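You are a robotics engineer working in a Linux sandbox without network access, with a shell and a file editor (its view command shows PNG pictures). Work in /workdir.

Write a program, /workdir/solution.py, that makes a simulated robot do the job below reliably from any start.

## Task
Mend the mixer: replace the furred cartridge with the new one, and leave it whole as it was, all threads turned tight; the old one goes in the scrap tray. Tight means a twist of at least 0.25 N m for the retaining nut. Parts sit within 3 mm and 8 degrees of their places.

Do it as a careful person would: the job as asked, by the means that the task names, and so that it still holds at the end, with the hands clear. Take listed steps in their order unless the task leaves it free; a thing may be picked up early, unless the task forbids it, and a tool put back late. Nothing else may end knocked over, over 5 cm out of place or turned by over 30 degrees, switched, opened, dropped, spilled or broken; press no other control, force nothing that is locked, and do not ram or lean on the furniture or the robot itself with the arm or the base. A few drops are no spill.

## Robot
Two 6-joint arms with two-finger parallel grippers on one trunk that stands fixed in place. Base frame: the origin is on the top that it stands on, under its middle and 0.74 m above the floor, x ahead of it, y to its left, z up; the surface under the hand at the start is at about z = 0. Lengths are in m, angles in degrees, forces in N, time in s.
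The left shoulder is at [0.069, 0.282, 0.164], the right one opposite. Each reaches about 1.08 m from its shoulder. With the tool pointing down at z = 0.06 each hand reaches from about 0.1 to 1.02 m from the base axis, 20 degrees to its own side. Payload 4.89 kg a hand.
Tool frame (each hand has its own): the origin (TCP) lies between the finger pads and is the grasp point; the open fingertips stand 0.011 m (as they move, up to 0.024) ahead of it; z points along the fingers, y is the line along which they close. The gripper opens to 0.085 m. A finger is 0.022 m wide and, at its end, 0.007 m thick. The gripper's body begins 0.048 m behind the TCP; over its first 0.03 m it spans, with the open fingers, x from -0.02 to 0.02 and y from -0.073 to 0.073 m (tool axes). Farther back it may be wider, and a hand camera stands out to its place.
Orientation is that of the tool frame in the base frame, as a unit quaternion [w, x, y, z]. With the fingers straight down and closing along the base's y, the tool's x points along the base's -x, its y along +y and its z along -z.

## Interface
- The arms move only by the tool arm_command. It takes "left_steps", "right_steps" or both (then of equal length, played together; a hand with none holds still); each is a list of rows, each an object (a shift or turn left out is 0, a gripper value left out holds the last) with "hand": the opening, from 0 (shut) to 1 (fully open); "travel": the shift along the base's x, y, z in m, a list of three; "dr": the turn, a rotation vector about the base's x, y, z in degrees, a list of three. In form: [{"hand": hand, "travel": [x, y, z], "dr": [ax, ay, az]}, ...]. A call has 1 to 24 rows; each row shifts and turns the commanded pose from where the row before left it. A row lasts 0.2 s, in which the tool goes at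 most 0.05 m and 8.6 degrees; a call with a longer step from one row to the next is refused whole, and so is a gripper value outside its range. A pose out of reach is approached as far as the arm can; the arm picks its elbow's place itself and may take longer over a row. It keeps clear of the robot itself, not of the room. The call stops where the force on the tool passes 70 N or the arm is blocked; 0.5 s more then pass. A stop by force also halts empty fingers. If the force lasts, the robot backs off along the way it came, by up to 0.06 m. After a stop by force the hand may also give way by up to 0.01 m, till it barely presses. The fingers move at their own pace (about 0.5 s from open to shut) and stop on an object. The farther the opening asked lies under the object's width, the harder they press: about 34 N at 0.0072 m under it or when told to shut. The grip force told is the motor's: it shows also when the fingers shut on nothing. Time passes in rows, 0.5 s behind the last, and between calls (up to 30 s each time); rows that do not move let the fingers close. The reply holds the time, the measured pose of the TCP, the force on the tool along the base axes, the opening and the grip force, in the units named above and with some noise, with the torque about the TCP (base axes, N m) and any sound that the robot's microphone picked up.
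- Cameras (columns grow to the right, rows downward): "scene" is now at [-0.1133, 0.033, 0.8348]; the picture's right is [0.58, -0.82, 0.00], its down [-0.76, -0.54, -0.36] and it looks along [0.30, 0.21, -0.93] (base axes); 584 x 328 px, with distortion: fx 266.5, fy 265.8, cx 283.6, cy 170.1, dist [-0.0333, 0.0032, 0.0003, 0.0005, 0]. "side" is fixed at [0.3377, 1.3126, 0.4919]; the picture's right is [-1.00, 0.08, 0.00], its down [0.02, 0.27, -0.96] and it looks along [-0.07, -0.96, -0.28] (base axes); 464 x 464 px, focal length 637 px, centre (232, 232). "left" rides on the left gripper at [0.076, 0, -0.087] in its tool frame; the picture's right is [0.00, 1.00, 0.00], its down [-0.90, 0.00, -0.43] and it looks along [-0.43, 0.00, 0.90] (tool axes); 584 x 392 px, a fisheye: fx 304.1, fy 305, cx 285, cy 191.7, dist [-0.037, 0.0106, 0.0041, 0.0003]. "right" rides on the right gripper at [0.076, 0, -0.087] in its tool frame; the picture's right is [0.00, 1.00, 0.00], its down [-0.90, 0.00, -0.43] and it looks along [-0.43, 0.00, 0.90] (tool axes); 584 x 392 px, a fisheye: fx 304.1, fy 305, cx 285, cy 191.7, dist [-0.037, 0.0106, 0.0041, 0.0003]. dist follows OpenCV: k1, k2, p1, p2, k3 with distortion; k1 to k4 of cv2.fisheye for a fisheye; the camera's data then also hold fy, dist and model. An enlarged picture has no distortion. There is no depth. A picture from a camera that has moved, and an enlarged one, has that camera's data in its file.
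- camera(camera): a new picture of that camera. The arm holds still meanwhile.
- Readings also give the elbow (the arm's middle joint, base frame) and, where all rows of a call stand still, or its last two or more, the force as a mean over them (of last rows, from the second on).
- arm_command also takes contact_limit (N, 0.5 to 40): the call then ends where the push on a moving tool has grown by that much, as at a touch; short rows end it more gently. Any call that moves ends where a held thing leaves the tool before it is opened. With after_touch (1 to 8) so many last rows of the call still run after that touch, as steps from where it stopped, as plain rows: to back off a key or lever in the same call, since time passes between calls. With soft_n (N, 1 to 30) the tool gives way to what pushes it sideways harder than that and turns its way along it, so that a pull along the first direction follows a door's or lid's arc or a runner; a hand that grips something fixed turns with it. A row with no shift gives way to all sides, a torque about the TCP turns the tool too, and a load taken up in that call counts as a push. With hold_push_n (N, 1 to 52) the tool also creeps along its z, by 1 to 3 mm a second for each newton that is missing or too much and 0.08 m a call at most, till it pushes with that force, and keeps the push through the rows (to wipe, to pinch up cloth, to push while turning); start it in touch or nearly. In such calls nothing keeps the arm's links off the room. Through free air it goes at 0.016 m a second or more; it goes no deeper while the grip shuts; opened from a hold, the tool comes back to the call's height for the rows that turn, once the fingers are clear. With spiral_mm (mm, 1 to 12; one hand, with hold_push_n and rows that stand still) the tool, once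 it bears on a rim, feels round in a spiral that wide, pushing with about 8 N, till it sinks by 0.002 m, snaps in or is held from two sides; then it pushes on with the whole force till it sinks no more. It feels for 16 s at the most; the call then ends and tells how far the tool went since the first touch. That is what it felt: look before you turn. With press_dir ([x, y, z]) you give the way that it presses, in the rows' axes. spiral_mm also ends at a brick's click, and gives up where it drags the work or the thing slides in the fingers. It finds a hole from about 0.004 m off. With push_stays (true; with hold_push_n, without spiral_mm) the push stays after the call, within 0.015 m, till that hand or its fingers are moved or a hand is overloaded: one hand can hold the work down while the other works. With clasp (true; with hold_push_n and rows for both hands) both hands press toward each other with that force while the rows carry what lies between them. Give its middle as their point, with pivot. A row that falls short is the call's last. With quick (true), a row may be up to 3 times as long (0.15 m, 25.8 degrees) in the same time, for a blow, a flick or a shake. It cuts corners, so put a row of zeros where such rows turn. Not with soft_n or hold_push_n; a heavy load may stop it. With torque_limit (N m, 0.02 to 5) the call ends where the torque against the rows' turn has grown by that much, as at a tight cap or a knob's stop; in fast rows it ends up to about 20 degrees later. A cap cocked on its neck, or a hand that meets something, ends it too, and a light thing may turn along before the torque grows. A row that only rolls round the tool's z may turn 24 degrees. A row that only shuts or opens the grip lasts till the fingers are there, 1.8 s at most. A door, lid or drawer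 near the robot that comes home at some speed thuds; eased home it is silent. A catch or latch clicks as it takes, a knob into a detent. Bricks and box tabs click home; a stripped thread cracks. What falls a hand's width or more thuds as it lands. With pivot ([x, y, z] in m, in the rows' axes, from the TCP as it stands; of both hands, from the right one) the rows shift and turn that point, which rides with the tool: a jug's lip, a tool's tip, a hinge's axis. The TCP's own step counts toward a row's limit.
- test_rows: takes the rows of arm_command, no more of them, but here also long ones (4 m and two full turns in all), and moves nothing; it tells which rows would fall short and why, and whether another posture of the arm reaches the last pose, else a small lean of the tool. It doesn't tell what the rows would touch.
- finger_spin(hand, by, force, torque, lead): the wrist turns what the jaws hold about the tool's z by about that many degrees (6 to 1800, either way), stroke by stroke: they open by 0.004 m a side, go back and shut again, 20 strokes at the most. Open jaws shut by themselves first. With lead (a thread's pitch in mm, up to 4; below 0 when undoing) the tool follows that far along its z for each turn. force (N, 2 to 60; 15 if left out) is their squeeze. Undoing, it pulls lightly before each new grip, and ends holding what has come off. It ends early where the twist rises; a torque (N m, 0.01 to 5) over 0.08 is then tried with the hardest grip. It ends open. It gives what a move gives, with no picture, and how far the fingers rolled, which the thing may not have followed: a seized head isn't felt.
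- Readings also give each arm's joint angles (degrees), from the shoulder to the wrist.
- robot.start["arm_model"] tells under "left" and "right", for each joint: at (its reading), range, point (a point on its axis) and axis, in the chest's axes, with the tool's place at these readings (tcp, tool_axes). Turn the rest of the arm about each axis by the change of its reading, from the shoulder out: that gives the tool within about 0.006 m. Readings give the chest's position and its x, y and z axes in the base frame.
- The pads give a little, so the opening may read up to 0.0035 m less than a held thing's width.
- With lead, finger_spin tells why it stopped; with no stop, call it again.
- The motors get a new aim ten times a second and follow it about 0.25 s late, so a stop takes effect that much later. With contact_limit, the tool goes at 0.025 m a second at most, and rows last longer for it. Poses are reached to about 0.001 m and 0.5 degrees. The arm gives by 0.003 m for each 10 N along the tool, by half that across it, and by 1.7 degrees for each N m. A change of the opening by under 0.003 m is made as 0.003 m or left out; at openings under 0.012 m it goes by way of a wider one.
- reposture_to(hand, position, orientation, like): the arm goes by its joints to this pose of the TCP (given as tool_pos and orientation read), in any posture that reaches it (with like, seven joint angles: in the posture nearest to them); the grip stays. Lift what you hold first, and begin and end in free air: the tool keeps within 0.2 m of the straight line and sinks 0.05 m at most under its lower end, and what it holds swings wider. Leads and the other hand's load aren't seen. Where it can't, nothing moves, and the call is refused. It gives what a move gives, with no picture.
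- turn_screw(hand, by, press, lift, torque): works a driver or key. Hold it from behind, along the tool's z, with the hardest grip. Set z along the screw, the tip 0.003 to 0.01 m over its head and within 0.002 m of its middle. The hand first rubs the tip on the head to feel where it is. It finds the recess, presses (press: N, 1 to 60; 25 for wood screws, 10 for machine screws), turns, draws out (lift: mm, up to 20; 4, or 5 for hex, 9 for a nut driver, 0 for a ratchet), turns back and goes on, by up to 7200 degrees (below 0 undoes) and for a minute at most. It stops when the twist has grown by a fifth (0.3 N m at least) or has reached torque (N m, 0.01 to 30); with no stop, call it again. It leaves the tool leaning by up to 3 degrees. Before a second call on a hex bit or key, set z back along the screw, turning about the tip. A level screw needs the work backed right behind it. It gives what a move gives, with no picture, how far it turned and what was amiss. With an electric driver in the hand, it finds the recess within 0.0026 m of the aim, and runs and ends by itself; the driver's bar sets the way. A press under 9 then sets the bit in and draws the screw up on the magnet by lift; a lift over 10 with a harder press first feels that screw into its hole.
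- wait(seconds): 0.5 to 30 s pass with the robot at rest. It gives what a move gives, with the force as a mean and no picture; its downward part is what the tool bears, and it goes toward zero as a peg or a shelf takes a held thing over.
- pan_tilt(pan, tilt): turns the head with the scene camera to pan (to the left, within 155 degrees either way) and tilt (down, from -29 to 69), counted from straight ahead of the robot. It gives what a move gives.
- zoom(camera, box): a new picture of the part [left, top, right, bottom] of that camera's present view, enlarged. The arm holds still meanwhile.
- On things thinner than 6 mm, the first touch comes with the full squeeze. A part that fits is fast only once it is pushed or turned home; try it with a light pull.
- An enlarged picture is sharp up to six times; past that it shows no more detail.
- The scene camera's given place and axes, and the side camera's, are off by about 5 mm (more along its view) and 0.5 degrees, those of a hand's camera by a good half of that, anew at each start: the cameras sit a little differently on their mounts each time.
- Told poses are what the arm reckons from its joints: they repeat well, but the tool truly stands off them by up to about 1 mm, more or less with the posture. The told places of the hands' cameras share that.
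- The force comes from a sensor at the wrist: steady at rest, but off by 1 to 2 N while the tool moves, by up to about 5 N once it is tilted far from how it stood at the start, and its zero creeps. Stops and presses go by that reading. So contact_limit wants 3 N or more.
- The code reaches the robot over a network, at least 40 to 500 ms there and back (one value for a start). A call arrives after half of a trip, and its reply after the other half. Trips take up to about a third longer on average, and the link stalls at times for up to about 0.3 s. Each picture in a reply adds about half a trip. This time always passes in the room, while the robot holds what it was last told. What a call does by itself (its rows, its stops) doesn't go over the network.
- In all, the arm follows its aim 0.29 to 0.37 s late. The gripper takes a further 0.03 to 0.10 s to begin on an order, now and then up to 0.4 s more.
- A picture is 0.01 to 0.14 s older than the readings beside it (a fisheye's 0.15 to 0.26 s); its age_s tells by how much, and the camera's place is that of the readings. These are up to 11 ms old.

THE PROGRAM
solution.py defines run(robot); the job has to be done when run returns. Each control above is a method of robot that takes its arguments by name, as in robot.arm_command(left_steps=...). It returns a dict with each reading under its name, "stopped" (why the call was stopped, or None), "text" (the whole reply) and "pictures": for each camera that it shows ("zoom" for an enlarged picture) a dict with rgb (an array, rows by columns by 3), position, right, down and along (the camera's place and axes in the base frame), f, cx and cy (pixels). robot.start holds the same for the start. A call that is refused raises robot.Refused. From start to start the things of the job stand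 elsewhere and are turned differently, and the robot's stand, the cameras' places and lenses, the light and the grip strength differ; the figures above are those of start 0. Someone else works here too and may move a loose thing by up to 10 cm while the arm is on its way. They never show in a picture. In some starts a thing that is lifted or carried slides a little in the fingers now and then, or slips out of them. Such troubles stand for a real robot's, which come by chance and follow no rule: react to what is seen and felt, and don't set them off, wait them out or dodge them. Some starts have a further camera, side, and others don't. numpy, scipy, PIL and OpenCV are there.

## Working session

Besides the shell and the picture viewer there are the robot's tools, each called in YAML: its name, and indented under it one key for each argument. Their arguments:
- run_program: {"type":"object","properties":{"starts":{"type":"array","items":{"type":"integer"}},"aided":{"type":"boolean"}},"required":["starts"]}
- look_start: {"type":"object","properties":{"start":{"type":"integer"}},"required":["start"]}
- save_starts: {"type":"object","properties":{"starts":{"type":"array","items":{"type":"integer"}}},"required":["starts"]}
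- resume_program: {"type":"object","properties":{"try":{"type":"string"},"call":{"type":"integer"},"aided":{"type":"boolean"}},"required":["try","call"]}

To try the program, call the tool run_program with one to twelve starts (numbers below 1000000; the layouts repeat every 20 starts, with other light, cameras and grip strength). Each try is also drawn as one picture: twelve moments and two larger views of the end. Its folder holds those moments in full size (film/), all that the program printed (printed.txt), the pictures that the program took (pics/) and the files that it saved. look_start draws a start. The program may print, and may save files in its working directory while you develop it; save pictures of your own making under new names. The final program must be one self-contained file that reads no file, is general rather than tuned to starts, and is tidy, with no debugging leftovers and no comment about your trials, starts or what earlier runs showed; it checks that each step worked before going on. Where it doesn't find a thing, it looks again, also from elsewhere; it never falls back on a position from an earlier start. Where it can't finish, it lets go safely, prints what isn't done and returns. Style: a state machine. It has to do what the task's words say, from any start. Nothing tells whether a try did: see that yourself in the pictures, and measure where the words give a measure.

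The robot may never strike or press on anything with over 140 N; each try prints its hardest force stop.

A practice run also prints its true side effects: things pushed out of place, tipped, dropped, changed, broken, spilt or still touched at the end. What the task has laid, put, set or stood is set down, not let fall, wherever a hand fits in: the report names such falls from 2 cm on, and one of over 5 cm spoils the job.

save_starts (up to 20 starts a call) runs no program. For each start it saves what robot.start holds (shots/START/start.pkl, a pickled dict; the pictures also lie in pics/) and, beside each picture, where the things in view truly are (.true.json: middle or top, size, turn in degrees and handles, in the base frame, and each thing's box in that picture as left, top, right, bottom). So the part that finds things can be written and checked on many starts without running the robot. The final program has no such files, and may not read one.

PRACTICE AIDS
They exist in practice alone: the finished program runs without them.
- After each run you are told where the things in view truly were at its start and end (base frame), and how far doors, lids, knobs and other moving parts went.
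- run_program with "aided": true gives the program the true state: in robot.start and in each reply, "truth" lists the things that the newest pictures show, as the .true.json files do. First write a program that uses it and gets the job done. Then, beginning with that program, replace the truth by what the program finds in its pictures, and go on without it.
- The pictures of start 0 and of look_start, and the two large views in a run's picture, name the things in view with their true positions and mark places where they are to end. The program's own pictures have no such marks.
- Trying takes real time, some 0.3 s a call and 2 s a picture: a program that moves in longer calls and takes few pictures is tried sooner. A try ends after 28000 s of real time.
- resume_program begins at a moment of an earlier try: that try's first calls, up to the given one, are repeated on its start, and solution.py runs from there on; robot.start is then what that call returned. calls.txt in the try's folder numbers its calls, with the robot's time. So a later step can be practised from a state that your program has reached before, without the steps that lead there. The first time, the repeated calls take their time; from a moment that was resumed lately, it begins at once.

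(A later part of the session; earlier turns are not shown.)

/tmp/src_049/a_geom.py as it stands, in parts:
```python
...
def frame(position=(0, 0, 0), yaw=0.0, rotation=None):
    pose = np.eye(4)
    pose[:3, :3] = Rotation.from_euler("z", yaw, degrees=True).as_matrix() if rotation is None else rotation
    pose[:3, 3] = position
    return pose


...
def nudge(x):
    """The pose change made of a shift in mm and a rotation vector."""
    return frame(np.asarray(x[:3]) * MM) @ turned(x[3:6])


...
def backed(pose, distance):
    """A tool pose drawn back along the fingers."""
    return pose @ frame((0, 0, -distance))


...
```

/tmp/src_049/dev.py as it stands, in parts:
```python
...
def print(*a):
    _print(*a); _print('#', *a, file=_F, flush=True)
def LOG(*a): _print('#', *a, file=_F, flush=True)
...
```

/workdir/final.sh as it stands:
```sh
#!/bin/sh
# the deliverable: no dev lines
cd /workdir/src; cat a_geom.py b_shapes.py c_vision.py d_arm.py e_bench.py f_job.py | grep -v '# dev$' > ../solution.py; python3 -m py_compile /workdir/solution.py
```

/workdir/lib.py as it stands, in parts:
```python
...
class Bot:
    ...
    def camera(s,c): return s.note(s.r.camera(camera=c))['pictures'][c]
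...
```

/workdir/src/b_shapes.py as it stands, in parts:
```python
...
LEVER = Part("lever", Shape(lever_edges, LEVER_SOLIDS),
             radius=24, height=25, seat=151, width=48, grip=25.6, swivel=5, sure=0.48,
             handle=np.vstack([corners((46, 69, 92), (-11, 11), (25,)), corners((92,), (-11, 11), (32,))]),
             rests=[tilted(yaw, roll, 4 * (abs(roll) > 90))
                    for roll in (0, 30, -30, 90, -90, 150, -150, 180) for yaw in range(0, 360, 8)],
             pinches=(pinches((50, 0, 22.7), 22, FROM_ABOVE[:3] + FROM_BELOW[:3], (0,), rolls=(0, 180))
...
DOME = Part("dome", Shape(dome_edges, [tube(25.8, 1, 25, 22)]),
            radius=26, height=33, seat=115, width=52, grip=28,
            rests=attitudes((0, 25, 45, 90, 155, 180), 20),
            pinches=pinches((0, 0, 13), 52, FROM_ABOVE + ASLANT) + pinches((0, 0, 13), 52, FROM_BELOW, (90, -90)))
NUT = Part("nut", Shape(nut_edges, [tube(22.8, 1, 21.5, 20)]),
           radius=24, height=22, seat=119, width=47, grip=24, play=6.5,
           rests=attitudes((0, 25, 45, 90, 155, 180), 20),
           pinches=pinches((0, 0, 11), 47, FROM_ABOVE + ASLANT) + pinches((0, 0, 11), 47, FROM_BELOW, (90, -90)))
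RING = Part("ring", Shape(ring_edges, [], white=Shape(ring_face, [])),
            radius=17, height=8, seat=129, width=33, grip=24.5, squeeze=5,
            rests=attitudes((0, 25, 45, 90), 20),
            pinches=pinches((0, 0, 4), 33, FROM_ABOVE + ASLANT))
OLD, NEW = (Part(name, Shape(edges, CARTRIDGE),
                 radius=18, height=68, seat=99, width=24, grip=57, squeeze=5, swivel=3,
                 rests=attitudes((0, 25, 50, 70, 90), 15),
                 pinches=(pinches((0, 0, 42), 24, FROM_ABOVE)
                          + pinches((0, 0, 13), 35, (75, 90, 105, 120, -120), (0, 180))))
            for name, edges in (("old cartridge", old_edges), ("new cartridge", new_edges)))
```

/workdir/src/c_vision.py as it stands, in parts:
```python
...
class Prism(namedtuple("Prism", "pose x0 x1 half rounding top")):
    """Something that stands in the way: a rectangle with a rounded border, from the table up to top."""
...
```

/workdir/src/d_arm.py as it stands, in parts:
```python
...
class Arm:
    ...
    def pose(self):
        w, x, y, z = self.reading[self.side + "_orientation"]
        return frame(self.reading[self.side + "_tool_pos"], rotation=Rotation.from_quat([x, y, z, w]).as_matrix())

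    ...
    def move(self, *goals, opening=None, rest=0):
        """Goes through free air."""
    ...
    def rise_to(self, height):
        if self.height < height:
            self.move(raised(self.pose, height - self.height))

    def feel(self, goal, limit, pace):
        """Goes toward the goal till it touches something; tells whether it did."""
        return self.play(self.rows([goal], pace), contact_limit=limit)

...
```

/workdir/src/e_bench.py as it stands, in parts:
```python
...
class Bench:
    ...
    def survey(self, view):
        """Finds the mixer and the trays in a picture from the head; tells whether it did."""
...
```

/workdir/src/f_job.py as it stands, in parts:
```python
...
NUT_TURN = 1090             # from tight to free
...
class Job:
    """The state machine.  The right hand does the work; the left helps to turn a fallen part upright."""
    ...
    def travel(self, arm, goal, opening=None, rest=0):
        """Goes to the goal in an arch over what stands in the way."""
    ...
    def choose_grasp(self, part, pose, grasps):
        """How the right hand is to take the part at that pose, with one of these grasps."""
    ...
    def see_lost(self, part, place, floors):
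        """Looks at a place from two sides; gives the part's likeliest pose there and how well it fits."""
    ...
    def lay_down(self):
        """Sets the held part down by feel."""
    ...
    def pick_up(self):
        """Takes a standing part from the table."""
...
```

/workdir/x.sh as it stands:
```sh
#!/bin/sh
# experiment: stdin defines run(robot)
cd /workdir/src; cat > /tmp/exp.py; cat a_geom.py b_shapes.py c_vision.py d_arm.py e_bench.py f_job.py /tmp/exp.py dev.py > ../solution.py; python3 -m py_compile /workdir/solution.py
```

View /workdir/v/spots.png

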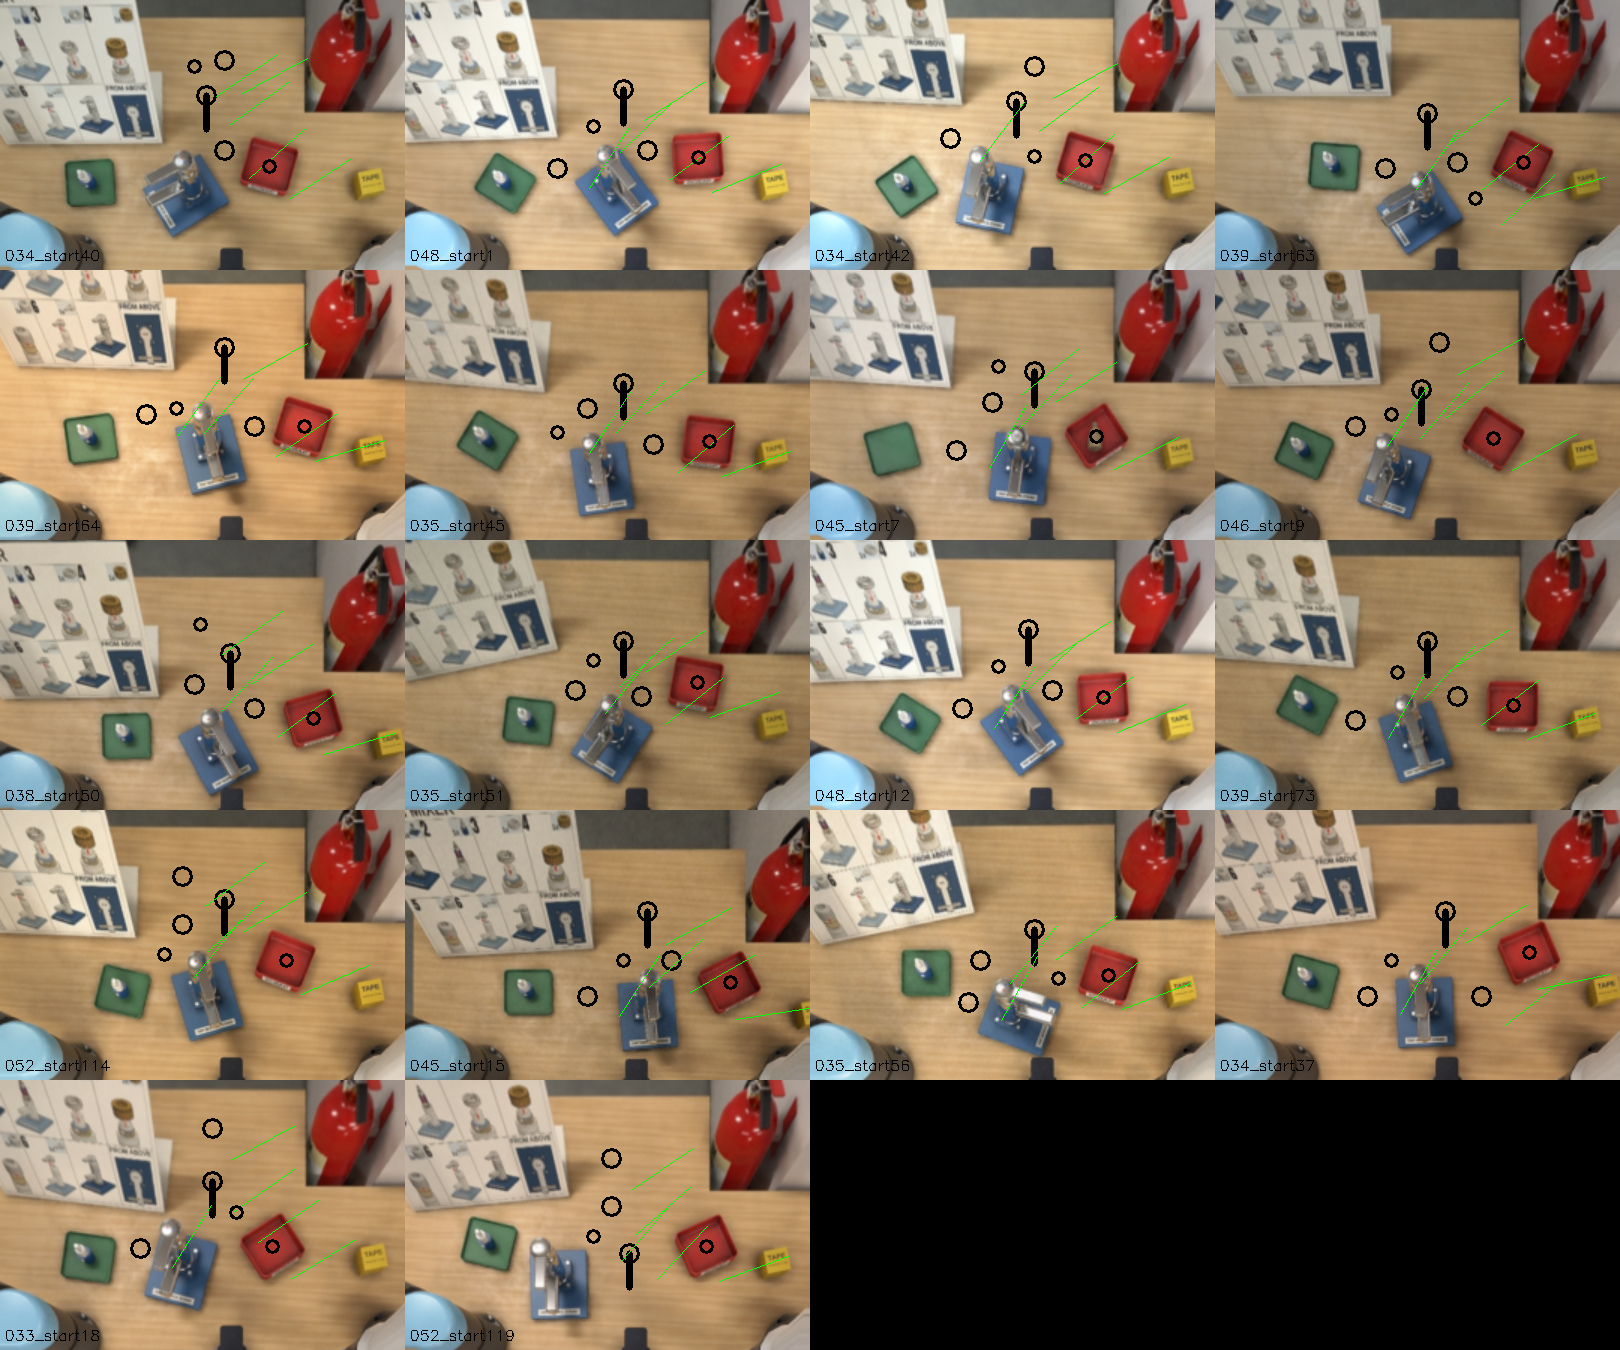

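```bash
cd /workdir && cat > /tmp/e2.py <<'E'
def run(robot):
    r = robot.camera(camera='left'); r2 = robot.camera(camera='right')
    robot.start = {**robot.start, **r2, 'pictures': {**r['pictures'], **r2['pictures']}}
    j = Job(robot); b = j.bench; a = j.right
    j.parked = j.calibrated = True
    a.mount = a.mount @ nudge((-0.5, 1.3, -3.8, -0.32, 0.19, 0.11)); j.head_error = frame((0.0003, -0.0068, 0))
    j.steps = j.steps[7:]; j.nut_open = NUT_TURN
    b.mounted = [NEW, RING]
    b.places = {NUT: frame((0.52, -0.092, 0), 180), DOME: frame((0.496, 0.132, 0), 171), LEVER: frame((0.521, 0.021, 0), 180), OLD: frame((0.346, -0.139, 0.004), 180)}
    a.rise_to(0.3); j.survey()
    try: j.pick_up()
    except Trouble as t: print(t)
    j.lay_down()
    b.others.append(Prism(frame((0.26, -0.36, 0)), 0, 0, 0, 0.045, 0.045))
    global locate
    locate = lambda *a: (np.eye(4), 0)
    for x, y in [(.60, -.025), (.60, -.05), (.60, -.09), (.60, -.13), (.56, -.035), (.56, -.07), (.56, -.12), (.52, -.05), (.52, -.09), (.52, -.14), (.48, -.06), (.48, -.1), (.48, -.15), (.44, -.06), (.44, -.085), (.44, -.12), (.44, -.16), (.42, -.24), (.40, -.3), (.40, -.38), (.36, -.3), (.36, -.42)]:
        try:
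            j.see_lost(NUT, np.array([x, y]), [0.002])
            c = j.choose_grasp(NUT, frame((x, y, 0), 180), [NUT.grasp, *NUT.pinches])
            j.travel(a, backed(c.pose, 0.045), c.opening); hit = a.feel(c.pose, 8, 0.005)
            LOG('at', x, y, 'tool', c.pose[:3, 2].round(2), hit); a.move(backed(c.pose, 0.045))
        except Trouble as t: LOG('at', x, y, t); a.bumps.clear()
    a.rise_to(0.3)
E
./x.sh < /tmp/e2.py
```

```text
(no output)
```

resume_program:
  try: "runs/051_start114"
  call: 265
  aided: true

```text
start 114: the program ran to its end; ended at 875 s after 248 calls; force stops 0; side effects: none; picture: runs/056_start114/film.png
truly, at the start (base frame, m): guest room mixer middle [0.243, 0.064, 0.064], turned -73.0 degrees; new cartridge middle [0.27, 0.292, 0.038], turned -104.0 degrees; dome cover middle [0.266, 0.071, 0.131], turned -73.0 degrees; tap lever middle [0.233, 0.061, 0.167], turned -73.0 degrees; scrap top [0.347, -0.141, 0.004], turned -111.0 degrees; plant bay light switch middle [0.46, -0.455, 0.344], turned to 18.0 degrees (shut 0.0, open 18.0); mixer leaflet middle [0.52, 0.464, 0.133], turned -92.0 degrees; scrap tray middle [0.347, -0.141, 0.015], turned -111.0 degrees
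truly, at the end (base frame, m): guest room mixer middle [0.243, 0.064, 0.064], turned -73.0 degrees; new cartridge middle [0.265, 0.07, 0.133], turned -73.0 degrees; thrust ring middle [0.265, 0.071, 0.133], turned -73.0 degrees; retaining nut middle [0.392, 0.149, 0.011], turned -135.0 degrees; dome cover middle [0.496, 0.132, 0.016], turned -99.0 degrees; tap lever middle [0.487, 0.021, 0.016], turned -90.0 degrees; furred cartridge middle [0.347, -0.139, 0.038], turned -90.0 degrees; scrap top [0.348, -0.141, 0.004], turned -112.0 degrees; plant bay light switch middle [0.46, -0.455, 0.344], turned to 18.0 degrees (shut 0.0, open 18.0); tape carton middle [0.26, -0.36, 0.021], turned -79.0 degrees; scrap tray middle [0.348, -0.141, 0.015], turned -112.0 degrees
truly, parts that move: plant bay light switch turns from 0 (shut) to 18 (open) degrees: 18 at the start, 18 to 18 on the way, 18 at the end
the nut stood too close to something and has to be set down in the open
```

```bash
cd /workdir && grep "^# at\|short" runs/056_start114/trace.txt | grep -v would; grep -B2 "leant" runs/056_start114/trace.txt | cut -c1-200
```

```text
# at 0.6 -0.025 tool [ 0.  0. -1.] False
# at 0.6 -0.05 tool [-0.25 -0.07 -0.97] False
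# at 0.6 -0.09 tool [-0.18 -0.18 -0.97] False
# at 0.6 -0.13 tool [ 0.25 -0.43 -0.87] False
# at 0.56 -0.035 tool [ 0.  0. -1.] False
# at 0.56 -0.07 tool [-0.25 -0.07 -0.97] False
# at 0.56 -0.12 tool [-0.35 -0.35 -0.87] False
# at 0.52 -0.05 tool [ 0.18 -0.18 -0.97] False
# at 0.52 -0.09 tool [-0.22 -0.13 -0.97] False
# at 0.52 -0.14 tool [ 0.48 -0.13 -0.87] False
# at 0.48 -0.06 tool [ 0.26 -0.   -0.97] False
# at 0.48 -0.1 tool [ 0.22 -0.13 -0.97] False
# at 0.48 -0.15 tool [ 0.35 -0.35 -0.87] False
# at 0.44 -0.06 tool [-0.22 -0.13 -0.97] False
# at 0.44 -0.085 tool [-0.18 -0.18 -0.97] False
# at 0.44 -0.12 tool [ 0.07 -0.25 -0.97] False
# at 0.44 -0.16 tool [-0.13 -0.48 -0.87] True
# at 0.42 -0.24 tool [ 0.25 -0.07 -0.97] False
# at 0.4 -0.3 tool [ 0.26 -0.   -0.97] False
# at 0.4 -0.38 tool [ 0.26 -0.   -0.97] False
# at 0.36 -0.3 tool [ 0.  0. -1.] False
# at 0.36 -0.42 tool [ 0.  0. -1.] False
```

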